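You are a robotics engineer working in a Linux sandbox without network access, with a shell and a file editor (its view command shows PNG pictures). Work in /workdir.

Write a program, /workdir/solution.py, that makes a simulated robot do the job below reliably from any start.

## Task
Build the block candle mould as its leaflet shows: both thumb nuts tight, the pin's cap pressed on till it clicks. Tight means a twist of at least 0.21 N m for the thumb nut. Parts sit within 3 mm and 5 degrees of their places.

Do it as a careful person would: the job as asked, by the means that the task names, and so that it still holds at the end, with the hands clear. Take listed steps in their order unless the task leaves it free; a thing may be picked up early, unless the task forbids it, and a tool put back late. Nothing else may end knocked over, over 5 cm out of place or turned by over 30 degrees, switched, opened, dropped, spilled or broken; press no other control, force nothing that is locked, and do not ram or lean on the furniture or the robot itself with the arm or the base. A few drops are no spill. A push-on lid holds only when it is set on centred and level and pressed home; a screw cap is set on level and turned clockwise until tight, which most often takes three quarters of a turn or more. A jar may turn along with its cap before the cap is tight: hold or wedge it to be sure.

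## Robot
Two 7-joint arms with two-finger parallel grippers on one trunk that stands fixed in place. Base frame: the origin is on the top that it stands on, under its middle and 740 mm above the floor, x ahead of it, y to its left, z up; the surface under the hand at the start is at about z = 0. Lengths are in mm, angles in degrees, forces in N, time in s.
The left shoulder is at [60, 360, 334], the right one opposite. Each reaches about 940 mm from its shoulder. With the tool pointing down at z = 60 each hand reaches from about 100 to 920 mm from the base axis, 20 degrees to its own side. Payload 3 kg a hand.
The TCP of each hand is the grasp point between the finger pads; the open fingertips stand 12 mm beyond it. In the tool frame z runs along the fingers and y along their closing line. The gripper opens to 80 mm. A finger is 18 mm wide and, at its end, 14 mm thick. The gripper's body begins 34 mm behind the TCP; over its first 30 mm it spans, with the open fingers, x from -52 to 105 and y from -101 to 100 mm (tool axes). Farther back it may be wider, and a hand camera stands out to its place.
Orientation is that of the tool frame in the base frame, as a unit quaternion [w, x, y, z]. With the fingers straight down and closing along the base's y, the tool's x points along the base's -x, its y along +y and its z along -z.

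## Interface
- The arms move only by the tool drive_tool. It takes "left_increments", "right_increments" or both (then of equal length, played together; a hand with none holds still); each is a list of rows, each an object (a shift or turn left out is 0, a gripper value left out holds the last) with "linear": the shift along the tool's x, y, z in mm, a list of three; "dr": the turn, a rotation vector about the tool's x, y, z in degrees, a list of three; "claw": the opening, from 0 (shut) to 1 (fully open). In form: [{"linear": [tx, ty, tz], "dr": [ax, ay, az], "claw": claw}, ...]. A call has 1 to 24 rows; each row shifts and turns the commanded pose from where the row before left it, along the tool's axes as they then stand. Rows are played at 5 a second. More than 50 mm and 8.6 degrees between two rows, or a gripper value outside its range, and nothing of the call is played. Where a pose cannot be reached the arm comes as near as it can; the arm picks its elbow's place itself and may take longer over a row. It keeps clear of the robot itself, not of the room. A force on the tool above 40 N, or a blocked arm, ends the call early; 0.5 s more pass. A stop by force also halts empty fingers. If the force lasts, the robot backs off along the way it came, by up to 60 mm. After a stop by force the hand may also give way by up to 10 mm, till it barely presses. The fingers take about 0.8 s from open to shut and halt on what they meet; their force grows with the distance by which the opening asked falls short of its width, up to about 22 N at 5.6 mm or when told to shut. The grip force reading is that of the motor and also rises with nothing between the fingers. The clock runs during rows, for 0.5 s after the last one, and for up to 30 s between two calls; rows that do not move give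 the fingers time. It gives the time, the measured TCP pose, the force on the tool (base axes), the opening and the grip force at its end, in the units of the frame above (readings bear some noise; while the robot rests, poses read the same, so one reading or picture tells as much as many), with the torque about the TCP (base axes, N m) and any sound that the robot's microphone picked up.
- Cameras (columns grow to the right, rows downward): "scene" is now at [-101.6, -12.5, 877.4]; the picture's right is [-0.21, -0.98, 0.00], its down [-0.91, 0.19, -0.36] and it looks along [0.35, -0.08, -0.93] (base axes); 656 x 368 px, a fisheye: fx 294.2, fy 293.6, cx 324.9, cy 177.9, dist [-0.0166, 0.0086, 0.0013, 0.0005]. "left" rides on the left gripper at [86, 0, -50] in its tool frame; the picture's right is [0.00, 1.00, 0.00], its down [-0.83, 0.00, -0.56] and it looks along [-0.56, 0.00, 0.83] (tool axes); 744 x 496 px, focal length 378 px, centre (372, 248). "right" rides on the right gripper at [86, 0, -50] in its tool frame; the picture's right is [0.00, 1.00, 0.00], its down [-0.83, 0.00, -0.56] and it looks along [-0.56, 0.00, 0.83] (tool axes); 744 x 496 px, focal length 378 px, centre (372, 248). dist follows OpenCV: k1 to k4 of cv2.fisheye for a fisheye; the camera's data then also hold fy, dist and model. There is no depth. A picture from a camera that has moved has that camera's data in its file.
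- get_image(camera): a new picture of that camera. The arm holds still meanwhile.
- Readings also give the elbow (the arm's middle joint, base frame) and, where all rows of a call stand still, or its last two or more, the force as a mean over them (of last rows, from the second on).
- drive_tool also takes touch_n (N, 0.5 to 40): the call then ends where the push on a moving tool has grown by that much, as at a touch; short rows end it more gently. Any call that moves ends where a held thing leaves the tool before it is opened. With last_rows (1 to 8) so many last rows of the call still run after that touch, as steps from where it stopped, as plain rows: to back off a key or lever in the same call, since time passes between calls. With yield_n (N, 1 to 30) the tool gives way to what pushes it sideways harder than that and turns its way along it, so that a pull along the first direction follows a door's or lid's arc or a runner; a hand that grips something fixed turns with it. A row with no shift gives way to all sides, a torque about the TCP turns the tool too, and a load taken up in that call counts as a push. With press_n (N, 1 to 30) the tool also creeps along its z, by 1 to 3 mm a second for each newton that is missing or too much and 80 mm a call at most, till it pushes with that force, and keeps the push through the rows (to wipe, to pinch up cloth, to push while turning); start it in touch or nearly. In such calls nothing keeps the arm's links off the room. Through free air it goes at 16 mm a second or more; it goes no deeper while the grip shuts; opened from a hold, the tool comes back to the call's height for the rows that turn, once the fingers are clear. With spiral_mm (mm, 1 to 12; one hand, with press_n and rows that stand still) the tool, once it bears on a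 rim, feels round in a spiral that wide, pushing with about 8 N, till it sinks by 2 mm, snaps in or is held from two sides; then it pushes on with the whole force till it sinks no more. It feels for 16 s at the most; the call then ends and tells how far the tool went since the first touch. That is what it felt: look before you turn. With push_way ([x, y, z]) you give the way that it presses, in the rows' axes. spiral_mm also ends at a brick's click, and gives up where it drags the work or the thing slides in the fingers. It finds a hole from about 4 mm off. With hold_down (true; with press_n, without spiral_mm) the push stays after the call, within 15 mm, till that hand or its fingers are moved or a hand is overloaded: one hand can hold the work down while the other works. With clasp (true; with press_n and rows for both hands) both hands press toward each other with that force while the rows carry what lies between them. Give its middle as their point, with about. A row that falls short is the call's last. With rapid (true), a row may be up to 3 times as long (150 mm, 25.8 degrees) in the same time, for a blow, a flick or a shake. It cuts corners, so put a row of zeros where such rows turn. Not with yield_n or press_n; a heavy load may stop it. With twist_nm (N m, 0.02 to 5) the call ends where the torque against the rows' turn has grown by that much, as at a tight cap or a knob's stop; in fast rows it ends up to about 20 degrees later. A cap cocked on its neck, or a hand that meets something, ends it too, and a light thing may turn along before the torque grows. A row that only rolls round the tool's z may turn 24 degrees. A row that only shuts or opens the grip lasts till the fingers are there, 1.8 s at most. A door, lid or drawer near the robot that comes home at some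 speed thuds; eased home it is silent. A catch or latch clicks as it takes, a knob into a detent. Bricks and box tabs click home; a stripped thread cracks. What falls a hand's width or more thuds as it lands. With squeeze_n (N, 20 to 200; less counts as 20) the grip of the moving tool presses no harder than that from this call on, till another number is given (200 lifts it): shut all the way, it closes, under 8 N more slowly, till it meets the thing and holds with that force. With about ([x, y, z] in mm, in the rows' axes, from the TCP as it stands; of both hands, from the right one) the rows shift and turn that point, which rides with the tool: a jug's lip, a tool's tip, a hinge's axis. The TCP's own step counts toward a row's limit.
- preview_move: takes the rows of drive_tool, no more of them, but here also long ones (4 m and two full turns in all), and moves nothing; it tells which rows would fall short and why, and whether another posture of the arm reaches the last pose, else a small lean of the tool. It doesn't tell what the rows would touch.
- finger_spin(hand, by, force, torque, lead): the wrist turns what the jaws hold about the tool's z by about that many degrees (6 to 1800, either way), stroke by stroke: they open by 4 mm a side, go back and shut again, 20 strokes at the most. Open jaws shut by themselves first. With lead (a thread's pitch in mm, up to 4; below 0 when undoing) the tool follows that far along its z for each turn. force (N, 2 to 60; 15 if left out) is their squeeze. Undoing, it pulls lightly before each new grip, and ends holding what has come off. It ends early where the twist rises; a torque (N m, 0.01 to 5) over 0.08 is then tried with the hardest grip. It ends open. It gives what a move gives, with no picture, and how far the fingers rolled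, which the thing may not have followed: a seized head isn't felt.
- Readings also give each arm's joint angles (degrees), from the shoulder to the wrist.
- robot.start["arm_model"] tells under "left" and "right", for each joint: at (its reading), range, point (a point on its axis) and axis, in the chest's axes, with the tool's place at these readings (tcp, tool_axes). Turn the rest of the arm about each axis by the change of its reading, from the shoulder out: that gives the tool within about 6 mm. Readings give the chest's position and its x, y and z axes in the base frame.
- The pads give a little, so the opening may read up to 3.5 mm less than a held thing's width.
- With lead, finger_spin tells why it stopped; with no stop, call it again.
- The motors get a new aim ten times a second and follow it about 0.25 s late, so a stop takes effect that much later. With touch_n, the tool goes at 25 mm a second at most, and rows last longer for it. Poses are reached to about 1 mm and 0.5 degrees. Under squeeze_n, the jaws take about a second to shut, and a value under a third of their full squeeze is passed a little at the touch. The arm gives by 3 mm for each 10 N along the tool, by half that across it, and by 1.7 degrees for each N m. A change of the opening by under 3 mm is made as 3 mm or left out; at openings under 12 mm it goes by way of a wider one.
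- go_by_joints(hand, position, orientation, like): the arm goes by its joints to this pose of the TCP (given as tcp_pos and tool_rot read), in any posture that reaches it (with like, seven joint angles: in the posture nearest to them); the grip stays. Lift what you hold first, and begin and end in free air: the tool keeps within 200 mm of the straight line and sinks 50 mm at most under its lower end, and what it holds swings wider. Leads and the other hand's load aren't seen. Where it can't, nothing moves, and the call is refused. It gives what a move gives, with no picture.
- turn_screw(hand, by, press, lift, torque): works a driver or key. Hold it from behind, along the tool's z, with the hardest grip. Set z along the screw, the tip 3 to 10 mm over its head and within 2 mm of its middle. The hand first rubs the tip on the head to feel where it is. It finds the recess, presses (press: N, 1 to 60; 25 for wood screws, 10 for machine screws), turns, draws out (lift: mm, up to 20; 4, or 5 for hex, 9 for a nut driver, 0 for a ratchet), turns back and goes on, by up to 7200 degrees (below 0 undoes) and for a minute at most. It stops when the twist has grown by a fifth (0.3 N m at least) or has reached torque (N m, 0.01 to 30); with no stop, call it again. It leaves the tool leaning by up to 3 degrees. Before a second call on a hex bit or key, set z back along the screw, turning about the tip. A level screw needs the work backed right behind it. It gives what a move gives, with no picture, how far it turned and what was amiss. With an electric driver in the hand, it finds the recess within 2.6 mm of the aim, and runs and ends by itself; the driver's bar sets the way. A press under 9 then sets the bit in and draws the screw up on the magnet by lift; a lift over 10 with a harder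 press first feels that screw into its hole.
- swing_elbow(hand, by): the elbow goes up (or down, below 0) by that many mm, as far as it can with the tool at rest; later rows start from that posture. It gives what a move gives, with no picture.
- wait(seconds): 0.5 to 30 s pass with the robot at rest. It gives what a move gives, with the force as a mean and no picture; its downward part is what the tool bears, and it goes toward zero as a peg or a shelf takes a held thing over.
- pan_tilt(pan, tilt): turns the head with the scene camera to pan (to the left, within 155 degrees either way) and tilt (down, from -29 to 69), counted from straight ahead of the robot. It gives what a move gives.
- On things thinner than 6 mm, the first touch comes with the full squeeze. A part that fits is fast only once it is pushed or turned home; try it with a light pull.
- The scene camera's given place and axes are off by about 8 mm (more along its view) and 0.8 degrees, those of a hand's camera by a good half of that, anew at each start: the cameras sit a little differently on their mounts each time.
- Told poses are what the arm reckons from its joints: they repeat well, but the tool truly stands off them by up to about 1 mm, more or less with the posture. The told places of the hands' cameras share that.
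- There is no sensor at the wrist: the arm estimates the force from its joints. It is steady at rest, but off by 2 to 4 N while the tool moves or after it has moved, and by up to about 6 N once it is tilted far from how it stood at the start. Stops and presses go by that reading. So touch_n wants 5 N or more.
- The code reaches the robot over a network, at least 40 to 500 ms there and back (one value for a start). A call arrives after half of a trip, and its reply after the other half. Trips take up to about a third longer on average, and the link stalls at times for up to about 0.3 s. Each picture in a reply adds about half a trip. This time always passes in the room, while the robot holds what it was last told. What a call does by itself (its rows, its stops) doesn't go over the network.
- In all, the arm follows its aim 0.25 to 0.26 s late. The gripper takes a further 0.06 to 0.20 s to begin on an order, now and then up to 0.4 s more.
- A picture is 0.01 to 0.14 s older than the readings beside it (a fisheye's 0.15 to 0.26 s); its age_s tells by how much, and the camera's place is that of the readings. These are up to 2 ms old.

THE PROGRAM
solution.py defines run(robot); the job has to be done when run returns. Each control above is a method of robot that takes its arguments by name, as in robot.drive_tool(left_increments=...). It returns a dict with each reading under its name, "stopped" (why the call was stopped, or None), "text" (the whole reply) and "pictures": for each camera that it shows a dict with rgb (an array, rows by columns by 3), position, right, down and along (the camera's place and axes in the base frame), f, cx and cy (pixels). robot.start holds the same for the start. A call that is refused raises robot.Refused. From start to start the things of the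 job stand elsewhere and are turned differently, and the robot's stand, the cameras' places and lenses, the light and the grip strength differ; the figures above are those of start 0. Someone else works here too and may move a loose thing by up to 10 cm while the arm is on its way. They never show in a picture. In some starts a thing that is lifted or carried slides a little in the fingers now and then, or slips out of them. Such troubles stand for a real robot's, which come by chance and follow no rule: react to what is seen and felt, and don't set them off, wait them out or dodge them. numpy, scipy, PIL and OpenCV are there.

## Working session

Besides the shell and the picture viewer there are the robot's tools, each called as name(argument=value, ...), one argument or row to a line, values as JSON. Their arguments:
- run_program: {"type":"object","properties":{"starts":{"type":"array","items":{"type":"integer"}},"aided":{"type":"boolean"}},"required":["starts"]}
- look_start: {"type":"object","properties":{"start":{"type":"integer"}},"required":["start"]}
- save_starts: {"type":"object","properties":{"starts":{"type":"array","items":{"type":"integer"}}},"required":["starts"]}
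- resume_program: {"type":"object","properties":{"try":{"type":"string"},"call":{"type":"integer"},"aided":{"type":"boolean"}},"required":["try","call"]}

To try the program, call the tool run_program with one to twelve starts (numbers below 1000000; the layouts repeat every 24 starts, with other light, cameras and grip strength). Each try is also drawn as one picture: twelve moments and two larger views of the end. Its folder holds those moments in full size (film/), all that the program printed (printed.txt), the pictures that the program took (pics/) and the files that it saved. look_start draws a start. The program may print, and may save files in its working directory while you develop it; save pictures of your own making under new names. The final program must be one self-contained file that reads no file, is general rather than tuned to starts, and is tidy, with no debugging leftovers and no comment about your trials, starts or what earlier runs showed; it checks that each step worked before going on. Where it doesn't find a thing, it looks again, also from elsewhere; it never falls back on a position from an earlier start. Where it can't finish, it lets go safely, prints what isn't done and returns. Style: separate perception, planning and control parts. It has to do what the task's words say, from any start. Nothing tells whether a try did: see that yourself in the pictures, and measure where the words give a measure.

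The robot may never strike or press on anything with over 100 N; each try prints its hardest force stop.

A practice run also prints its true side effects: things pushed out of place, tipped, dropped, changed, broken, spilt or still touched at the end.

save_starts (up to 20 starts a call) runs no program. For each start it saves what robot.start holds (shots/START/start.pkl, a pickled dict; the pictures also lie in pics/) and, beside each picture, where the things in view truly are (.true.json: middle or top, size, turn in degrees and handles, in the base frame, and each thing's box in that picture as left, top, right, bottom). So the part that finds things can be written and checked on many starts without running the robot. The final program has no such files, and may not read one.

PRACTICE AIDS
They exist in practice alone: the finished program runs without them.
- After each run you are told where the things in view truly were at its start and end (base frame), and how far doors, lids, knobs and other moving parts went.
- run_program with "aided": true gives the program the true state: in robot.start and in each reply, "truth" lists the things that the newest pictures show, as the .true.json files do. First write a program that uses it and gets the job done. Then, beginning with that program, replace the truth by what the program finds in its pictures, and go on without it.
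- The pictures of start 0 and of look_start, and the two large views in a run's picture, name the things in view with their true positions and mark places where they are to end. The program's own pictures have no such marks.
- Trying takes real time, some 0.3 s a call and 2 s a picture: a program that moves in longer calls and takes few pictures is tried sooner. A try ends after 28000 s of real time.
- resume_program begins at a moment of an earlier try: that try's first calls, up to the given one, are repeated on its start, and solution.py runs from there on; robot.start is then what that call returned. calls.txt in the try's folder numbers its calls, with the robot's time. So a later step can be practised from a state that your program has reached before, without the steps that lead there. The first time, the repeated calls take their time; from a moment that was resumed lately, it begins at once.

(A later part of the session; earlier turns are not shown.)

```bash
cd /workdir; cat src/60_control.py src/70_lookout.py
```

```text
# ================================================================================================
# Control
# ================================================================================================

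class Refusal(Trouble):
    """The robot would not carry out a motion; nothing has moved."""


class Link:
    """The connection to the robot. It keeps the latest readings and all the sounds that were heard."""

    def __init__(self, robot):
        self.robot, self.readings, self.sounds = robot, robot.start, []

    def call(self, name, **arguments):
        try:
            reply = getattr(self.robot, name)(**arguments)
        except self.robot.Refused as refusal:
            raise Refusal(f'{name} was refused: {refusal}') from None
        if 'clock' in reply:
            self.readings = reply
        self.sounds += [line for line in reply['text'].splitlines() if line.startswith('heard')]
        return reply


def camera_pose(picture):
    pose = shift(*picture['position'])
    pose[:3, :3] = Rotation.from_matrix(np.c_[picture['right'], picture['down'], picture['along']]).as_matrix()
    return pose


def tool_pose(readings, side):
    pose = shift(*readings[f'{side}_tcp_pos'])
    pose[:3, :3] = Rotation.from_quat(np.roll(readings[f'{side}_tool_rot'], -1)).as_matrix()
    return pose


def rows_through(poses):
    """The rows that take the tool from the first pose through the others."""
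    steps = [as_step(inverse(start) @ end) for start, end in zip(poses, poses[1:])]
    return [{'linear': step[:3].tolist(), 'dr': step[3:].tolist()} for step in steps]


def claw(opening):
    return {'claw': float(np.clip(opening / 80, 0, 1))}


class Arm:
    """One arm with its gripper and its camera."""

    def __init__(self, link, side, model, told_mount):
        self.link, self.side, self.model = link, side, model
        self.told_mount, self.mount, self.calibrated = told_mount, told_mount, False
        self.grip = None

    def reading(self, name):
        return np.array(self.link.readings[f'{self.side}_{name}'], float)

    @property
    def tool(self):
        return tool_pose(self.link.readings, self.side)

    @property
    def opening(self):
        return float(self.reading('gripper_width'))

    def look(self):
        picture = self.link.call('get_image', camera=self.side)['pictures'][self.side]
        view = View(picture, camera_pose(picture) @ inverse(self.told_mount), self.mount, self.opening)
        return view if self.grip is None else self.grip.watch(view)

    def play(self, rows, **options):
        return self.link.call('drive_tool', **{f'{self.side}_increments': rows}, **options)

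    def drive(self, poses, **options):
        """Moves the tool through poses, one to a row. Gives why it was stopped, or None."""
        rows = rows_through([self.tool, *poses])
        for first in range(0, len(rows), 24):
            stopped = self.play(rows[first:first + 24], **options)['stopped']
            if stopped:
                return stopped
        return None

    def can_reach(self, poses):
        rows = rows_through([self.tool, *poses])
        return 'fall short' not in self.link.call('preview_move', **{f'{self.side}_increments': rows})['text']

    def glide(self, goal, pace=12.0, **options):
        """Moves the tool in a straight line through free air and lets it come to rest."""
        for _ in range(2):
            stopped = self.drive([*between(self.tool, goal, pace, 5), goal], **options)
            if stopped:
                raise Trouble(f'the {self.side} hand was stopped: {stopped}')
            if is_near(self.tool, goal, 2, 1.5):
                return
        if not is_near(self.tool, goal, 4, 2.5):
            raise Trouble(f'the {self.side} hand fell short of its aim')

    def approach(self, pose, points, within=0.35):
        """Comes down onto a pose, anew till some points of the tool's frame are plumb over their aims.

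        The joints stick on short steps, so each correction is made on a way up and down again.
        """
        for _ in range(6):
            miss = np.linalg.norm((carry(self.tool, points) - carry(pose, points))[:, :2], axis=1).max()
            if miss <= within:
                break
            aim = self.tool @ nudge((1 if miss > 1 else 0.7) * as_step(inverse(self.tool) @ pose))
            self.drive([shift(z=height) @ aim for height in (3, 6, 4, 2, 0)])

    def lower(self, depth, pace=2.0, **options):
        """Moves the aim straight down, or up for a depth below 0. Gives why it was stopped, or None."""
        return self.drive(between(self.tool, shift(z=-depth) @ self.tool, pace), **options)

    def sink(self, height, pace=2.0, **options):
        """Moves straight down to a height and eases off if it is held up. Gives how far above that it is."""
        stopped = self.lower(self.tool[2, 3] - height, pace, **options)
        short = self.tool[2, 3] - height
        if short > 1.5 and not stopped:
            self.lower(1 - short)
        return short

    def feel(self, reach, force):
        """Presses down and feels round in a spiral for a hole."""
        self.play([{}] * 2, press_n=force, spiral_mm=reach, push_way=(-self.tool[2, :3]).tolist())

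    def press(self, height, force):
        """Presses down in short steps till something snaps in, and eases off. Gives whether it snapped."""
        heard, idle, aim = len(self.link.sounds), self.reading('wrist_force')[2], self.tool[2, 3]

        def snapped():
            return any(word in sound for sound in self.link.sounds[heard:] for word in ('snap', 'click'))

        while not snapped() and self.reading('wrist_force')[2] - idle < force and aim > height - 25:
            aim -= 1.2
            if self.lower(1.2) or self.tool[2, 3] < height:
                aim = self.tool[2, 3]
                break
        self.lower(min(aim - self.tool[2, 3], 0), 4)
        return snapped()

    def swing(self, posture):
        pose = self.model.frames(posture)[-1][0]
        quaternion = np.roll(Rotation.from_matrix(pose[:3, :3]).as_quat(), 1)
        reply = self.link.call('go_by_joints', hand=self.side, position=pose[:3, 3].tolist(),
                               orientation=quaternion.tolist(), like=posture.tolist())
        if reply['stopped']:
            raise Trouble(f'the {self.side} arm was stopped: {reply["stopped"]}')

    def open(self, opening):
        self.play([claw(opening), {}])

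    def shut(self):
        self.open(0)


class Wrench:
    """Turns a nut clockwise, stroke by stroke, and feels the twist that this takes."""
    BEARING, ENOUGH = 0.12, 0.29  # N m: a twist that shows that the nut bears, and one that leaves it well tight

    def __init__(self, arm, axis, start, opening):
        self.arm, self.axis, self.start, self.opening = arm, axis, start, opening

    def load(self):
        """The force on the hand, and its torque about the nut's axis."""
        force, lever = self.arm.reading('wrist_force'), (self.arm.tool - self.axis)[:3, 3] / 1000
        return np.r_[force, (self.arm.reading('ft_torque') + np.cross(lever, force))[2]]

    def stroke(self, angle):
        """Goes back, grips, turns and lets go. Gives the twist at the end, read against the hand at rest."""
        arm, forth = self.arm, stroke_poses(self.axis, self.start, angle)
        back = [arm.tool, *stroke_poses(self.axis, self.start, yaw_of(self.start @ inverse(arm.tool)))[-2::-1]]
        forth = [shift(z=-down) @ pose for down, pose in zip(np.linspace(0, 0.7, len(forth)), forth)]
        stopped = arm.play([*rows_through(back), {}, claw(0), *rows_through(forth), {}])['stopped']
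        held, width = self.load(), arm.opening
        arm.open(self.opening)
        *force, twist = held - self.load()
        log('  twist', angle, round(twist, 2), width, np.round(force, 1))
        if stopped or np.linalg.norm(force) > 18 or abs(width - 26.5) > 3:
            raise Trouble(f'the grip on a nut was {width:.0f} mm wide and pushed with {np.linalg.norm(force):.0f} N')
        return twist

    def tighten(self, turns):
        """Runs the nut down within a number of turns and draws it tight. Gives the greatest twist felt."""
        twists = [0.0]
        while len(twists) < turns * 360 / STROKE and min(twists[-2:]) < self.BEARING:
            twists.append(self.stroke(STROKE))
        for angle in (8, 14, 20, 5, 11, 17, 24, 30) if twists[-1] >= self.BEARING else ():
            if max(twists[-8:]) < self.ENOUGH or EXPLORE:
                twists.append(self.stroke(angle))
        return max(twists[-8:])
EXPLORE = True


class Pilot:
    """Takes the arms through free air and along routes. One arm works while the other is parked."""

    def __init__(self, arms, planner):
        self.arms, self.planner, self.working, self.route = arms, planner, arms['right'], None

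    def begin(self):
        for arm in self.arms.values():
            arm.glide(shift(-60, 0, max(400 - arm.tool[2, 3], 0)) @ arm.tool, pace=30)
        self.arms['left'].swing(self.planner.parked['left'])

    def park(self):
        self.travel(self.working, self.planner.parked[self.working.side])

    def travel(self, arm, posture):
        if self.working is not arm:
            self.park()
            self.working = arm
        start = arm.reading('joint angles')
        load = arm.grip and carry(arm.grip.pose, arm.grip.thing.kind.shape.skin[::5])
        way = self.planner.way(arm.side, start, posture, load)
        if way is None:
            raise Refusal(f'there is no free way for the {arm.side} arm')
        for end in way:
            for stage in np.linspace(start, end, int(np.abs(end - start)[:6].max() / 70) + 2)[1:]:
                self.swing(arm, start, stage)
                start = stage

    def swing(self, arm, start, end, splits=2):
        """A swing by the joints. One that the robot refuses is made in halves."""
        try:
            arm.swing(end)
        except Refusal:
            if not splits:
                raise
            self.swing(arm, start, (start + end) / 2, splits - 1)
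            self.swing(arm, (start + end) / 2, end, splits - 1)

    def enter(self, route, stroke=()):
        """Goes to a route's gate and has the robot check the way down from there and up again."""
        arm, way = self.arms[route.side], [route.above, route.lifted, route.work, *stroke]
        try:
            self.travel(arm, route.posture)
            arm.play([{}])
            if not arm.can_reach([*way, *way[-2::-1], route.gate]):
                raise Refusal(f'the {arm.side} arm would fall short on its way down')
        except Refusal:
            self.planner.refused.append(route)
            raise
        self.route = route

    def leave(self, until='gate'):
        """Goes straight up and then back along the route that was entered, if any."""
        arm, route = self.working, self.route
        if route is not None:
            rise = route.lifted[2, 3] - arm.tool[2, 3]
            if rise > 2:
                arm.glide(shift(z=rise) @ arm.tool, pace=6)
            if arm.tool[2, 3] < route.above[2, 3] - 5:
                arm.glide(route.above)
            if until == 'gate':
                arm.glide(route.gate, pace=20)
                self.route = None


# Points on the table for pictures from above, each with the yaw of the hand; the later rounds look from elsewhere.
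OVERVIEWS = (((350, -430, 0), (350, -60, 0)), ((270, -560, -40), (260, -150, 30)), ((300, -330, 25), (380, -620, 0)))
LOOSE = ((BASE, 1), (RACK, 1), (FRAME, 1), (BAR, 1), (PAD, 1), (NUT, 2), (CAP, 1))
UNCALIBRATED = (7, 7, 5, 1, 1, 2)  # how far off a camera may show a thing before its place on the hand is known


def slacks(thing):
    """How far off its place a thing may seem to stand if it was left alone, and how far if it was nudged."""
    yaw = np.degrees(0.3 / np.linalg.norm(thing.kind.shape.corners[:, :2], axis=1).max()) if thing.kind.period else 0.01
    if thing.on is None:
        return np.array([1, 1, 0.3, 0.05, 0.05, yaw]), np.array([4, 4, 0.7, 0.1, 0.1, 10 * yaw])
    lean = 1.5 if thing.kind is PIN else 0.4
    return np.array([0.6, 0.6, 0.4, lean, lean, yaw]), np.array([1.5, 1.5, 2.5, 3, 3, 3 * yaw])


class Lookout:
    """Takes pictures and keeps the scene up to date."""

    def __init__(self, scene, planner, pilot):
        self.scene, self.planner, self.pilot = scene, planner, pilot

    def look_at(self, arm, target, distance, yaw, pitch):
        """A picture of a point from so far away, or None where the arm can't go there."""
        pose = shift(*target) @ turn(z=yaw) @ FINGERS_DOWN @ turn(y=pitch)
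        pose = pose @ shift(*-carry(arm.told_mount, [0, 0, distance]))
        postures, strain = self.planner.stances(arm.side, pose, self.scene.clutter())
        if not len(postures) or strain[0] > 4:
            return None
        try:
            self.pilot.travel(arm, postures[0])
        except Refusal:
            return None
        arm.play([{}])
        return arm.look()

    def overview(self, places):
        views = [self.look_at(self.pilot.arms['right'], (x, y, 0), 600, yaw, 34) for x, y, yaw in places]
        return list(filter(None, views))

    def calibrate(self, arm, thing):
        """Finds where the arm's camera truly sits, from pictures of a large thing from many sides."""
        facing = np.degrees(np.arctan2(*(thing.pose[:2, 3] - arm.model.shoulder[:2])[::-1]))
        shape, blockers, views, poses = thing.kind.shape, self.scene.blockers(thing), [], []
        for yaw, pitch in ((0, 34), (0, 8), (70, 12), (70, 34), (140, 30), (-70, 34), (-70, 12), (-120, 30), (0, 55)):
            view = self.look_at(arm, carry(thing.pose, [0, 0, 20]), 400, facing + yaw, pitch)
            if view:
                seen = track([view], shape, thing.pose, UNCALIBRATED, blockers)
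                if seen.support > 0.6:
                    views.append(view)
                    poses.append(seen.pose)
        if len(views) < 4:
            raise Trouble(f'the {arm.side} camera has too few clear pictures of the {thing.kind.name}')
        arm.mount, miss = true_mount(views, shape, poses, blockers)
        log('calibrated', arm.side, len(views), round(miss, 2), as_step(inverse(arm.told_mount) @ arm.mount).round(2))
        arm.calibrated = True
        for view in views:
            view.mount = arm.mount
        pose = track(views, shape, thing.pose, UNCALIBRATED, blockers).pose
        log('  at', as_step(pose).round(2))
        thing.put(upright(*pose[:2, 3], 0, yaw_of(pose)))

    def survey(self):
        """Calibrates the right camera and finds all the things of the job."""
        arm, views = self.pilot.arms['right'], []
        for places in OVERVIEWS:
            views += self.overview(places)
            if not arm.calibrated:
                seen = best_of(seen for view in views for seen in Table([view]).find(BASE, ()))
                if seen.support < 0.5:
                    continue
                self.scene.things = [Thing(BASE, seen.pose)]
                self.calibrate(arm, self.scene.things[0])
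                for view in views:
                    view.mount = arm.mount
            self.scene.table = Table(views)
            for kind, count in LOOSE:
                for _ in range(count - len(self.scene.all_of(kind))):
                    self.discover(kind)
            if not self.missing():
                self.note_surroundings()
                return
        raise Trouble(f'no picture shows the {" or the ".join(self.missing())}')

    def missing(self):
        return [kind.name for kind, count in LOOSE if len(self.scene.all_of(kind)) < count]

    def search(self, kind, where=None):
        """The pose of a thing that lies on the table and is none of the known things, or None."""
        others = self.scene.all_of(kind)
        seen = best_of(seen for seen in self.scene.table.find(kind, self.scene.blockers(), where)
                       if all(apart(seen.pose, other.pose) > 20 for other in others))
        log('search', kind.name, as_step(seen.pose).round(1), round(seen.support, 2))
        return seen.pose if seen.support > 0.45 else None

    def discover(self, kind):
        pose = self.search(kind)
        if pose is not None:
            thing, views = Thing(kind, pose), self.scene.table.views
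            self.scene.things.append(thing)
            for slot in rack_slots(thing) if kind is RACK else ():
                rivals = [other for other in rack_slots(thing) if np.allclose(other.place, slot.place)]
                if slot.kind is max(rivals, key=lambda other: paint_merit(views, other.kind, other.pose)[0]).kind:
                    self.scene.things.append(Thing(slot.kind, slot.place, thing))

    def note_surroundings(self):
        """Adds what the arms must keep clear of: the frame's rest, the leaflets and any other things."""
        scene, table = self.scene, self.scene.table
        frame, bar = scene.all_of(FRAME)[0].pose, scene.all_of(BAR)[0].pose
        side = np.sign(carry(inverse(frame), bar[:3, 3])[1])
        scene.things.append(Thing(REST, upright(*carry(frame, [0, 26 * side, 0])[:2], 0, yaw_of(frame))))
        back = table.covered[table.covered[:, 0] > 430]
        back = back[table.room(back - [18, 0, 0]) > 0]
        for seen in table.find(LEAFLET, scene.blockers(), back, (-102, -78)):
            if len(scene.all_of(LEAFLET)) < 2 and all(apart(seen.pose, other.pose) > 400 for other in scene.all_of(LEAFLET)):
                scene.things.append(Thing(LEAFLET, seen.pose))
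                log('leaflet', seen.pose[:3, 3].round(), round(yaw_of(seen.pose)), round(seen.support, 2))
        scene.strangers = table.strangers(scene.clutter())

    def follow(self, views, thing):
        """Corrects a thing's pose by some pictures. Gives whether they show it, or None if it is out of sight."""
        seen, moved = find_again(views, thing.kind.shape, thing.anchor, *slacks(thing), self.scene.blockers(thing))
        if seen.points < 20:
            return None
        if seen.support < (0.55 if thing.on is None else 0.4):
            return False
        if moved:
            log('  MOVED', thing.kind.name, as_step(inverse(thing.anchor) @ seen.pose))
            thing.put(seen.pose, thing.on)
        thing.drift = inverse(thing.anchor) @ seen.pose
        return True

    def confirm(self, views, *things):
        """Follows some things, each after what it stands on. The latest picture has to show them, too."""
        for thing in dict.fromkeys(other for thing in things for other in (thing.on, thing) if other):
            if self.follow(views, thing) is False or (len(views) > 1 and not self.shows(views[-1], thing)):
                raise Trouble(f'the {thing.kind.name} is not seen where it should be')

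    def shows(self, view, thing):
        seen = fit([view], thing.kind.shape, thing.pose, thing.pose, slacks(thing)[0], self.scene.blockers(thing), (2, 1.5))
        return seen.points < 20 or seen.support > 0.35

    def look_round(self):
        """Looks at the whole table again and finds the things that have been moved."""
        scene, views = self.scene, []
        lost = [thing for thing in scene.things if thing.on is None and thing.kind in dict(LOOSE)]
        for places in OVERVIEWS:
            views += self.overview(places)
            scene.table = Table(views)
            lost = [thing for thing in lost if not self.follow(views, thing)]
            for thing in list(lost):
                known = scene.things
                load = [other for other in known if other.on is thing]
                scene.things = [other for other in known if other not in lost and other.on not in lost]
                pose = self.search_loaded(thing, load) if load else self.search(thing.kind)
                scene.things = known
                if pose is not None:
                    twin = max(thing.kind.twins, key=lambda twin: np.trace(inverse(thing.pose) @ pose @ twin))
                    print(f'The {thing.kind.name} is now {apart(pose, thing.pose):.0f} mm from where it was.')
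                    thing.put(pose @ twin)
                    lost.remove(thing)
            if not lost:
                return
        raise Trouble(f'no picture shows the {lost[0].kind.name} any more')

    def search_loaded(self, thing, load):
        """The pose of a thing that was moved a little way with parts on it, or None."""
        shape = thing.kind.shape.joined([(part.kind.shape, part.place) for part in load])
        seen = self.scene.table.find_near(shape, thing.pose, self.scene.blockers())
        log('search loaded', thing.kind.name, as_step(seen.pose).round(1), round(seen.support, 2))
        return seen.pose if seen.support > 0.45 else None
```

```bash
cd /workdir; cat src/80_job.py; cat dev/mk.py dev/harness.py dev/m_all.py
```

```text
# ================================================================================================
# The job
# ================================================================================================

TIGHT = 0.21  # N m


class Builder:
    """Goes through the leaflet's steps, checks each, and tries again where one did not work."""

    def __init__(self, robot, start):
        self.link, self.scene, self.arms = Link(robot), Scene(), {}
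        for side in ARM_COSTS:
            model = ArmModel(start['arm_model'][side], np.array(start['chest position']))
            told_mount = inverse(tool_pose(start, side)) @ camera_pose(start['pictures'][side])
            self.arms[side] = Arm(self.link, side, model, told_mount)
        self.planner = Planner(self.scene, {side: arm.model for side, arm in self.arms.items()})
        self.pilot = Pilot(self.arms, self.planner)
        self.lookout = Lookout(self.scene, self.planner, self.pilot)
        self.seats = []

    @property
    def grip(self):
        return next((arm.grip for arm in self.arms.values() if arm.grip), None)

    def build(self):
        if not self.seats:
            self.pilot.begin()
            self.lookout.survey()
            self.seats = leaflet_steps(self.scene.all_of(BASE)[0])
            checkpoint(self, 'survey')
        if not self.seats[0].part:
            self.persist(self.clear_the_way)
        for seat in self.seats:
            while not seat.part:
                self.persist(self.advance, seat)
                checkpoint(self, self.seats.index(seat))
            if seat.kind is NUT and not seat.tight:
                self.persist(self.tighten, seat)
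                checkpoint(self, f't{self.seats.index(seat)}')
        self.pilot.park()

    def persist(self, action, *arguments):
        """Tries something till it works. A refused way is planned anew; other trouble calls for a look round."""
        patience = 6.0
        while True:
            try:
                return action(*arguments)
            except Trouble as trouble:
                print(f'Trouble: {trouble}.')
                patience -= 0.3 if isinstance(trouble, Refusal) else 1
                if patience < 0:
                    raise
                if not isinstance(trouble, Refusal):
                    self.recover()

    def recover(self):
        arm = self.pilot.working
        if arm.grip and abs(arm.opening - arm.grip.opening) > 3:
            print(f'The {arm.grip.thing.kind.name} is no longer in the fingers.')
            arm.grip.thing.put(upright(*arm.tool[:2, 3]))
            self.scene.things.append(arm.grip.thing)
            arm.grip = None
        self.pilot.leave()
        self.lookout.look_round()

    def clear_the_way(self):
        """Moves the small parts that the mould would shut in, or that lie too near the robot for their last move."""
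        for kind in (NUT, CAP):
            seats = [seat for seat in self.seats if seat.kind is kind]
            filled = self.seats[:self.seats.index(seats[0])]
            for thing in [self.grip.thing] if self.grip else self.scene.all_of(kind):
                if thing.kind is kind and (self.grip or not self.planner.direct(thing, seats, None, filled)):
                    move = self.planner.relay(thing, seats, self.grip, filled)
                    if move:
                        self.carry_out(move)

    def advance(self, seat):
        """Makes the next move toward having a seat filled."""
        loose = [thing for thing in self.scene.all_of(seat.kind) if all(thing is not seat.part for seat in self.seats)]
        move = self.planner.move([self.grip.thing] if self.grip else loose, [seat], self.grip)
        if move is None:
            raise Trouble(f'neither arm has a way to take the {seat.kind.name} to its place')
        self.carry_out(move)

    def carry_out(self, move):
        log('MOVE', move.thing.kind.name, move.bring.side, 'at', move.hold.pose[:3, 3], 'lean', round(tilt_of(move.hold.pose @ FINGERS_DOWN)),
            'drop', move.drop, 'cost', round(move.cost, 1), 'to', move.seat.pose[:3, 3], move.seat.on and move.seat.on.kind.name)
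        arm = self.ready(move.bring.side)
        if not arm.grip:
            self.fetch(arm, move)
            if arm.grip.hold is not move.hold:
                return self.carry_out(self.planner.move([move.thing], [move.seat], arm.grip) or move)
        self.pilot.enter(move.bring)
        if move.seat.on:
            self.fit_in(arm, move)
        else:
            self.set_down(arm, move)
        self.let_go(arm, move)

    def ready(self, side):
        """An arm, with its camera calibrated on the nearer of the large things."""
        arm = self.arms[side]
        if not arm.calibrated:
            large = self.scene.all_of(BASE) + self.scene.all_of(RACK)
            self.lookout.calibrate(arm, min(large, key=lambda thing: apart(thing.pose, shift(*arm.model.shoulder))))
        return arm

    def come_down(self, arm, route, thing):
        """Takes the open hand down a route to a thing, and follows the thing in pictures on the way."""
        planned, views = inverse(thing.pose), []
        for pose in (route.above, route.lifted, route.work):
            views = [*views[-1:], arm.look()]
            self.lookout.confirm(views, thing)
            aim = shift(*(thing.pose @ planned @ pose)[:3, 3] - pose[:3, 3]) @ pose
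            if thing.kind.period:
                aim = turned_like(aim, yaw_of(thing.pose @ planned))
            if pose is route.work:
                arm.glide(aim, pace=4, touch_n=9)
            else:
                arm.glide(aim)

    def fetch(self, arm, move):
        thing = move.thing
        arm.open(opening_for(move.hold, True))
        self.pilot.enter(move.fetch)
        self.come_down(arm, move.fetch, thing)
        arm.shut()
        log('  gripped', arm.opening)
        if abs(arm.opening - move.hold.width + 1.3) > 2.8:
            width = arm.opening
            arm.open(opening_for(move.hold, True))
            raise Trouble(f'the fingers closed to {width:.0f} mm on the {thing.kind.name}')
        arm.grip = Grip(arm.side, thing, move.hold, inverse(arm.tool) @ thing.pose, arm.opening)
        self.scene.things.remove(thing)
        self.pilot.leave()
        arm.look()

    def hover(self, arm, move):
        """Brings a part over its seat by sight. Gives the tool's pose with the part in the seat."""
        seat, route, views = move.seat, move.bring, []

        def home():
            pose = arm.grip.pose
            if not seat.kind.period:
                pose = pose @ turn(z=yaw_of(inverse(route.work @ pose) @ seat.pose @ move.twin))
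            return seat.mouth @ move.twin @ inverse(pose)

        for height in (None, seat.depth + 15, seat.depth + 6, 0):
            views = [*views[-1:], arm.look()]
            self.lookout.confirm(views, seat.on, *(guide.part for guide in seat.guides))
            if height != 0:
                arm.glide(route.above if height is None else shift(z=height) @ home(), pace=12 if height is None else 6)
        return home()

    def fit_in(self, arm, move):
        """Leads a part into its seat, feeling for the way in if it is held up, and down to its place."""
        seat, home = move.seat, self.hover(arm, move)
        corners = seat.kind.shape.corners
        foot = carry(arm.grip.pose, corners[corners[:, 2] < 4.5] * bool(seat.kind.period))
        arm.glide(shift(z=seat.depth + 1.5) @ home, pace=2)
        arm.approach(shift(z=seat.depth + 1.5) @ home, foot)
        level = home[2, 3]
        short = arm.sink(level + max(seat.depth - 3.5, -0.5))
        log('  probe short', round(short, 1))
        if seat.kind is CAP:
            if not arm.press(level - 3, 36):
                raise Trouble('the cap did not click')
            return
        if short > 1.5:
            arm.feel(2.5, 8)
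            log('  SPIRAL', as_step(inverse(home) @ arm.tool))
        arm.sink(level + (move.drop or -3), 3, touch_n=7)
        left = arm.tool[2, 3] - level - move.drop
        log('  down', round(left, 1))
        if left > 2:
            raise Trouble(f'the {seat.kind.name} stopped {left:.0f} mm above its place')

    def set_down(self, arm, move):
        route = move.bring
        arm.glide(route.above)
        arm.glide(route.lifted)
        arm.sink(route.work[2, 3] - 1, 3, touch_n=7)

    def let_go(self, arm, move):
        """Leaves a part in its seat, and checks from two heights how it sits there."""
        thing, seat = move.thing, move.seat
        arm.open(opening_for(move.hold, False))
        arm.grip = None
        thing.put(seat.mouth @ move.twin, seat.on)
        self.scene.things.append(thing)
        self.pilot.leave('above')
        views = [arm.look()]
        self.pilot.leave()
        self.lookout.confirm([arm.look(), *views], thing)
        off = inverse(seat.pose @ move.twin) @ thing.pose
        log('  sits', as_step(off))
        if seat.on and (np.linalg.norm(off[:3, 3]) > 2.8 or tilt_of(off) > 4):
            raise Trouble(f'the {thing.kind.name} sits {np.linalg.norm(off[:3, 3]):.0f} mm and {tilt_of(off):.0f} degrees off')
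        seat.part = thing

    def tighten(self, seat):
        """Screws down a nut that sits on its stud, and checks its twist and its height."""
        nut, base = seat.part, seat.on
        plan = self.planner.turning(nut, shift(z=-THREAD) @ seat.pose)
        if plan is None:
            raise Trouble('neither arm has room to turn a nut')
        hold, route = plan
        log('TURN', route.side, round(tilt_of(hold.pose @ FINGERS_DOWN)), round(route.cost, 1))
        arm, opening, planned = self.ready(route.side), opening_for(hold, False), inverse(base.pose)
        arm.open(opening)
        self.pilot.enter(route, stroke_poses(seat.pose, route.work)[4::4])
        self.come_down(arm, route, base)
        twist = Wrench(arm, seat.pose, base.pose @ planned @ route.work, opening).tighten(THREAD / LEAD + 2)
        arm.glide(shift(z=route.lifted[2, 3] - arm.tool[2, 3]) @ arm.tool, pace=6)
        arm.glide(route.lifted)
        nut.put(shift(z=-THREAD) @ seat.pose, base)
        self.pilot.leave('above')
        self.lookout.confirm([arm.look()], nut)
        self.pilot.leave()
        gap = (nut.pose - seat.pose)[2, 3] + THREAD
        log('  tight', round(twist, 2), gap)
        if twist < TIGHT + 0.03 or gap > 2:
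            raise Trouble(f'a nut took a twist of {twist:.2f} N m and stands {gap:.0f} mm over the bar')
        seat.tight = True


def run(robot):
    Builder(robot, robot.start).build()
"""mk.py main_file [run_dir checkpoint_tag] : builds a dev solution.py"""
import sys,glob,pickle,base64,zlib
src=''.join(open(f).read() for f in sorted(glob.glob('/workdir/src/*.py')))
res,call='',0
if len(sys.argv)>2:
    raw=open(f'{sys.argv[2]}/cp_{sys.argv[3]}.pkl','rb').read(); res=base64.b64encode(zlib.compress(raw)).decode(); call=pickle.loads(raw)['call']; print('resume',sys.argv[2].split('/')[-1],'call',call)
open('/workdir/solution.py','w').write(src+f'\n\nRESUME={res!r}\nRESUME_CALL={call}\n'+open('/workdir/dev/harness.py').read()+open(sys.argv[1]).read())


# ---- dev harness ----
import pickle, base64, time, traceback, builtins, zlib
np.set_printoptions(linewidth=200, suppress=True, precision=2)
_LOG = open('log.txt', 'w'); _EV = []; _N = [RESUME_CALL]
KINDS = {k.name: k for k in (BASE, RACK, REST, LEAFLET, PAD, PIN, POST, FLUTED_WALL, SMOOTH_WALL, FRAME, BAR, NUT, CAP)}
def log(*a):
    builtins.print(*a, file=_LOG, flush=True)
def print(*a):
    log('##', *a); builtins.print(*a)
_call = Link.call
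def _logged(self, name, **kw):
    try:
        r = _call(self, name, **kw)
    except Trouble as t:
        log('REFUSED', name, kw, t); raise
    _N[0] += 1
    side = kw.get('hand') or kw.get('camera') or ('left' if 'left_increments' in kw else 'right')
    if 'clock' in r:
        rows = kw.get(side + '_increments', [])
        opts = {k: v for k, v in kw.items() if 'increments' not in k and k not in ('position', 'orientation', 'like', 'hand')}
        T = tool_pose(r, side); tilt = as_step(T @ FINGERS_DOWN)
        log(_N[0], f"{r['clock']:.0f}s", name[:5], side[0], len(rows), opts or '', 'p', np.array(r[side + '_tcp_pos']), 'z', T[:2, 2].round(3), 'F', np.array(r[side + '_wrist_force']), 'M', np.array(r[side + '_ft_torque']),
            'w', r[side + '_gripper_width'], np.round(r[side + '_joint angles']).astype(int) if len(rows) > 6 or name[0] == 'g' else '', r['stopped'] or '', ' | '.join(l for l in r['text'].split('\n') if not l.startswith(('left_', 'right_', 'clock', 'chest', 'head', 'truth', 'left joints', 'right joints')))[:400])
    elif name == 'get_image':
        log(_N[0], 'image', side)
    else:
        log(_N[0], name, r['text'][:200])
    _TRUTH.extend((_N[0], t) for t in r.get('truth', []))
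    return r
_TRUTH = []
Link.call = _logged
_init = View.__init__
def _numbered(v, *a):
    _init(v, *a); v.number = _N[0]
    cv2.imwrite(f'v{v.number}.png', v.rgb[:, :, ::-1].astype(np.uint8))
View.__init__ = _numbered
_track = track
def track(views, shape, pose, slack, blockers, pivot=None):
    seen = _track(views, shape, pose, slack, blockers, pivot)
    name = next((k.name for k in KINDS.values() if k.shape is shape), '?')
    log('   track', len(_EV), name, [v.number for v in views], 'd', as_step(inverse(pose) @ seen.pose).round(2), 'z', round(seen.pose[2, 3], 1), 'sup', round(seen.support, 2), seen.points)
    _EV.append(dict(name=name, views=[(v.number, (v.focal, *(v.centre + 0.5)), v.tool, v.mount, v.opening) for v in views], prior=pose, slack=slack, pivot=pivot, pose=seen.pose, support=seen.support, blockers=list(blockers), fronts=[v.in_front for v in views]))
    return seen
def checkpoint(b, tag):
    things = b.scene.things
    if b.grip or b.pilot.route: return
    st = dict(things=[(t.kind.name, t.place, None if t.on is None else things.index(t.on)) for t in things],
              arms={s: (a.mount, a.calibrated) for s, a in b.arms.items()}, working=b.pilot.working.side, start=b._start, call=_N[0],
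              room=b.scene.table._room.astype(np.uint8), strangers=b.scene.strangers.astype(np.int16),
              seats=[(things.index(s.part) if s.part else None, s.tight) for s in b.seats])
    pickle.dump(st, open(f'cp_{tag}.pkl', 'wb')); log('=== checkpoint', tag, 'call', _N[0])
def run(robot):
    st = pickle.loads(zlib.decompress(base64.b64decode(RESUME))) if RESUME else None
    start = st['start'] if st else {k: v for k, v in robot.start.items()}
    b = Builder(robot, start)
    b._start = {k: v for k, v in start.items() if k not in ('pictures', 'truth')}
    b._start['pictures'] = {c: {k: v for k, v in p.items() if k != 'rgb'} for c, p in start['pictures'].items()}
    t0 = time.process_time()
    try:
        if st:
            if 'clock' not in robot.start: b.link.call('wait', seconds=0.5)
            b.scene.things = [Thing(KINDS[n], p) for n, p, _ in st['things']]
            for t, (_, _, on) in zip(b.scene.things, st['things']): t.on = None if on is None else b.scene.things[on]
            for s, (m, c) in st['arms'].items(): b.arms[s].mount, b.arms[s].calibrated = m, c
            b.pilot.working = b.arms[st['working']]
            b.scene.table = Table.__new__(Table); b.scene.table._room = st['room'].astype(float)
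            b.scene.strangers = st.get('strangers', b.scene.strangers).astype(float)
            base = b.scene.all_of(BASE)[0]; b.seats = leaflet_steps(base)
            for seat, (k, tight) in zip(b.seats, st.get('seats', [])): seat.part, seat.tight = None if k is None else b.scene.things[k], tight
            if 'seats' not in st:
                for seat in b.seats: seat.part = next((t for t in b.scene.all_of(seat.kind) if t.on is base and apart(t.pose, seat.pose) < 8), None)
        dev_main(b, st)
        print('FINISHED')
    except Exception:
        log(traceback.format_exc()); print(traceback.format_exc()[-400:])
    finally:
        pickle.dump(dict(ev=_EV, truth=_TRUTH), open('events.pkl', 'wb')); log('cpu', time.process_time() - t0)
def dev_main(b, st):
    b.build()
```

```bash
cd /workdir; ls runs/031_start2 | head -30; grep -n "twist\|tight\|TURN\|##\|MOVE\|sits\|probe\|down" runs/031_start2/log.txt | cut -c1-150 | awk 'NR<=140' | tail -125
```

```text
calls.txt
cp_13.pkl
cp_14.pkl
cp_t12.pkl
cp_t13.pkl
events.pkl
film
film.png
log.txt
pics
printed.txt
solution.py
v1034.png
v1037.png
v1042.png
v1044.png
v1046.png
v1077.png
v1083.png
v1086.png
v1089.png
v1092.png
v1095.png
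v1098.png
v1101.png
v1104.png
v1108.png
v1122.png
v1124.png
v1126.png
61:  twist 60.0 0.08 25.6 [-6.6  1.7  1.9]
64:  twist 60.0 0.04 27.1 [-3.9  1.   0.8]
67:  twist 60.0 -0.02 27.3 [-0.1  0.1  0.1]
70:  twist 60.0 0.02 25.6 [3.  2.4 1.6]
73:  twist 60.0 -0.03 25.6 [ 4.2 -2.6  1.2]
76:  twist 60.0 -0.01 26.8 [ 4.7 -2.4  1.3]
79:  twist 60.0 0.01 27.4 [3.  2.3 1.4]
82:  twist 60.0 -0.13 25.6 [2.8 2.8 1.1]
85:  twist 60.0 -0.02 27.3 [-0.2  0.2  0. ]
88:  twist 60.0 -0.03 27.2 [-0.1  0.1  0.1]
91:  twist 60.0 0.15 25.6 [-1.2 -0.4  2.4]
94:  twist 60.0 -0.02 27.3 [-0.3  0.3  0. ]
97:  twist 60.0 -0.03 27.2 [-0.2  0.2 -0.1]
100:  twist 60.0 0.0 25.5 [-1.1  0.2  3.1]
103:  twist 60.0 -0.03 27.2 [-4.6  0.7  3.3]
106:  twist 60.0 0.06 27.1 [-3.9  0.6  0.7]
109:  twist 60.0 -0.04 25.5 [-2.   0.1  2.7]
112:  twist 60.0 -0.01 27.2 [0.1 0.  0. ]
115:  twist 60.0 0.05 27.0 [-1.2 -0.3  2.1]
118:  twist 60.0 0.09 25.5 [-1.3 -0.4  3. ]
121:  twist 60.0 0.03 27.1 [-1.1  0.2  2.5]
124:  twist 60.0 0.2 27.1 [-4.   0.   1.1]
127:  twist 60.0 0.02 25.5 [0.  0.1 0.2]
130:  twist 60.0 -0.12 27.2 [-1.   0.5  2.5]
133:  twist 60.0 0.04 27.0 [0.5 0.  0. ]
136:  twist 60.0 -0.17 25.5 [ 3.5 -0.9  0.2]
139:  twist 60.0 -0.06 25.6 [-0.6  0.2  0. ]
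142:  twist 60.0 -0.22 25.6 [-0.8  0.1  0.3]
145:  twist 60.0 -0.05 25.6 [-4.   1.2  1.2]
148:  twist 60.0 -0.04 25.7 [-4.5  1.1  1.1]
151:  twist 60.0 -0.05 25.7 [-2.9  0.9  0.5]
154:  twist 60.0 -0.11 25.7 [-4.   1.3  1. ]
157:  twist 60.0 -0.07 25.7 [-4.6  0.8  1.1]
160:  twist 60.0 -0.0 25.7 [-3.3  1.1  0.9]
163:  twist 60.0 -0.12 25.6 [-0.1  0.4  0.1]
166:  twist 60.0 -0.1 25.6 [-4.2  1.6  0.8]
175:  tight -0.0 0.09041224251562596
176:## Trouble: a nut took a twist of -0.00 N m and stands 0 mm over the bar.
187:TURN right 0 0.3
206:  twist 60.0 0.16 27.3 [ 0.9 -0.3  0. ]
209:  twist 60.0 0.15 27.3 [0.2 0.  0.1]
212:  twist 8 0.19 26.9 [ 0.1 -4.5  3.2]
215:  twist 14 0.18 27.3 [ 1.3 -5.2  2.1]
218:  twist 20 0.12 27.4 [-0.2 -7.6  1. ]
221:  twist 5 0.21 26.5 [ 1.8 -8.7  3. ]
224:  twist 11 0.18 27.1 [  1.1 -11.4   3.4]
227:  twist 17 0.15 27.4 [ -1.4 -10.1   1.8]
230:  twist 24 0.04 27.3 [ -1.9 -13.6   2.3]
233:  twist 30 -0.04 26.9 [ -3.6 -17.2   2.8]
243:  tight 0.21 -0.11453196719043035
244:## Trouble: a nut took a twist of 0.21 N m and stands -0 mm over the bar.
255:TURN right 0 0.4
274:  twist 60.0 -0.15 26.1 [0.6 0.3 0.1]
277:  twist 60.0 -0.09 26.1 [ 0.1 -0.1  0. ]
280:  twist 60.0 -0.15 26.1 [-0.2  0.4  0.1]
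283:  twist 60.0 -0.14 26.1 [-0.1  0.3 -0.1]
286:  twist 60.0 -0.1 26.1 [ 0.   0.4 -0.1]
289:  twist 60.0 -0.08 26.1 [-0.2  0.2  0.1]
292:  twist 60.0 -0.22 26.1 [-0.1  0.   0.2]
295:  twist 60.0 -0.06 26.1 [-0.2 -0.2  0.2]
298:  twist 60.0 -0.09 26.1 [ 0.5 -3.9  0.6]
301:  twist 60.0 -0.01 26.2 [-1.3 -3.8  1.1]
304:  twist 60.0 -0.19 26.1 [-1.6  3.6  0.1]
307:  twist 60.0 -0.1 26.2 [1.  0.1 0.1]
310:  twist 60.0 -0.08 26.2 [-0.2  0.7  0. ]
313:  twist 60.0 -0.11 26.2 [0.  0.2 0.1]
316:  twist 60.0 -0.26 26.2 [0.  0.8 0.1]
319:  twist 60.0 -0.12 26.2 [0.2 0.3 0.2]
322:  twist 60.0 -0.13 26.2 [ 0.3 -0.2 -0.2]
325:  twist 60.0 -0.19 26.2 [ 0.1 -0.2  0. ]
328:  twist 60.0 -0.22 26.3 [ 0.4 -0.5  0.1]
331:  twist 60.0 -0.22 26.2 [ 0.5 -0.2 -0.1]
334:  twist 60.0 -0.18 26.2 [0.3 0.1 0.1]
337:  twist 60.0 -0.13 26.3 [ 0.6 -0.5  2.6]
340:  twist 60.0 -0.05 26.3 [ 0.2 -0.3 -0.1]
343:  twist 60.0 -0.04 26.4 [ 0.  -0.1 -0.1]
346:  twist 60.0 -0.11 26.3 [ 0.1 -0.4  0. ]
349:  twist 60.0 -0.08 26.3 [ 0.4 -0.6 -0.1]
352:  twist 60.0 -0.2 26.3 [ 0.  -0.6 -0.1]
355:  twist 60.0 -0.08 26.3 [ 0.2 -0.6  0.1]
358:  twist 60.0 -0.09 26.4 [ 0.2 -0.8  0.1]
361:  twist 60.0 -0.09 26.4 [ 0.  -0.4  0.1]
364:  twist 60.0 -0.02 26.4 [ 0.1 -0.3  0.2]
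367:  twist 60.0 -0.16 26.4 [ 0.8 -0.1  0.1]
370:  twist 60.0 -0.11 26.4 [ 1.7 -0.7  0. ]
373:  twist 60.0 -0.08 26.4 [0.2 0.2 0.2]
376:  twist 60.0 -0.11 26.5 [ 0.2  0.  -0.1]
379:  twist 60.0 -0.16 26.4 [ 1.8 -0.6 -0.1]
382:  twist 60.0 -0.11 26.4 [ 1.3 -0.4  0.2]
385:  twist 60.0 -0.05 26.5 [ 0.  -0.1  0.2]
388:  twist 60.0 -0.02 26.5 [-0.3 -0.1  0.1]
391:  twist 60.0 -0.05 26.5 [ 2.1  0.  -0.2]
394:  twist 60.0 -0.07 26.5 [-0.5 -0.1  0.2]
397:  twist 60.0 -0.09 26.5 [ 0.5 -0.7  0. ]
400:  twist 60.0 -0.12 26.5 [1.2 0.  0. ]
403:  twist 60.0 -0.11 26.5 [-0.1 -0.7  0.2]
406:  twist 60.0 -0.01 26.6 [ 3.5 -1.6 -0.5]
409:  twist 60.0 -0.11 26.5 [ 0.8 -1.3 -0.1]
412:  twist 60.0 -0.06 26.5 [ 3.  -2.  -0.1]
415:  twist 60.0 -0.05 26.6 [ 0.6 -0.6  0.1]
418:  twist 60.0 -0.02 26.6 [ 0.  -4.3  0.9]
421:  twist 60.0 -0.05 26.6 [ 1.4 -4.   0.6]
430:  tight -0.01 -0.09020214626666245
431:## Trouble: a nut took a twist of -0.01 N m and stands -0 mm over the bar.
440:  MOVED base [-1.23  1.03 -0.12  0.01 -0.01 -1.09]
444:TURN right 0 0.5
462:  twist 60.0 -0.08 26.4 [-0.6  0.3 -0.1]
465:  twist 60.0 -0.23 26.5 [-0.8  0.3 -0.4]
468:  twist 60.0 -0.02 26.5 [-0.5 -0.7  0.3]
471:  twist 60.0 -0.05 26.5 [-0.7  0.1  0.3]
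474:  twist 60.0 -0.14 26.5 [-0.4  0.3  0. ]
477:  twist 60.0 -0.01 26.6 [-3.9  1.4  0.6]
480:  twist 60.0 -0.08 26.6 [-3.5  1.  -0.2]
483:  twist 60.0 -0.02 26.6 [-0.4  0.2  0.3]
486:  twist 60.0 0.01 26.6 [-4.2  1.6  0.7]
489:  twist 60.0 -0.06 26.6 [-3.7  0.9  0.8]
492:  twist 60.0 -0.06 26.7 [-4.4  1.3  0.5]
495:  twist 60.0 -0.05 26.7 [-7.7  1.5  1.8]
498:  twist 60.0 -0.01 26.6 [-5.5  3.6 -0.1]
501:  twist 60.0 0.02 26.7 [-5.5  2.3 -0.1]
504:  twist 60.0 0.02 26.7 [-8.   3.8  0.1]
507:  twist 60.0 -0.02 26.7 [-8.6  3.9  0.1]
510:  twist 60.0 -0.04 26.7 [-8.3  3.  -0.1]
513:  twist 60.0 -0.01 26.8 [-11.4   3.6   1. ]
516:  twist 60.0 -0.03 26.7 [-11.3   4.8   0.3]
```

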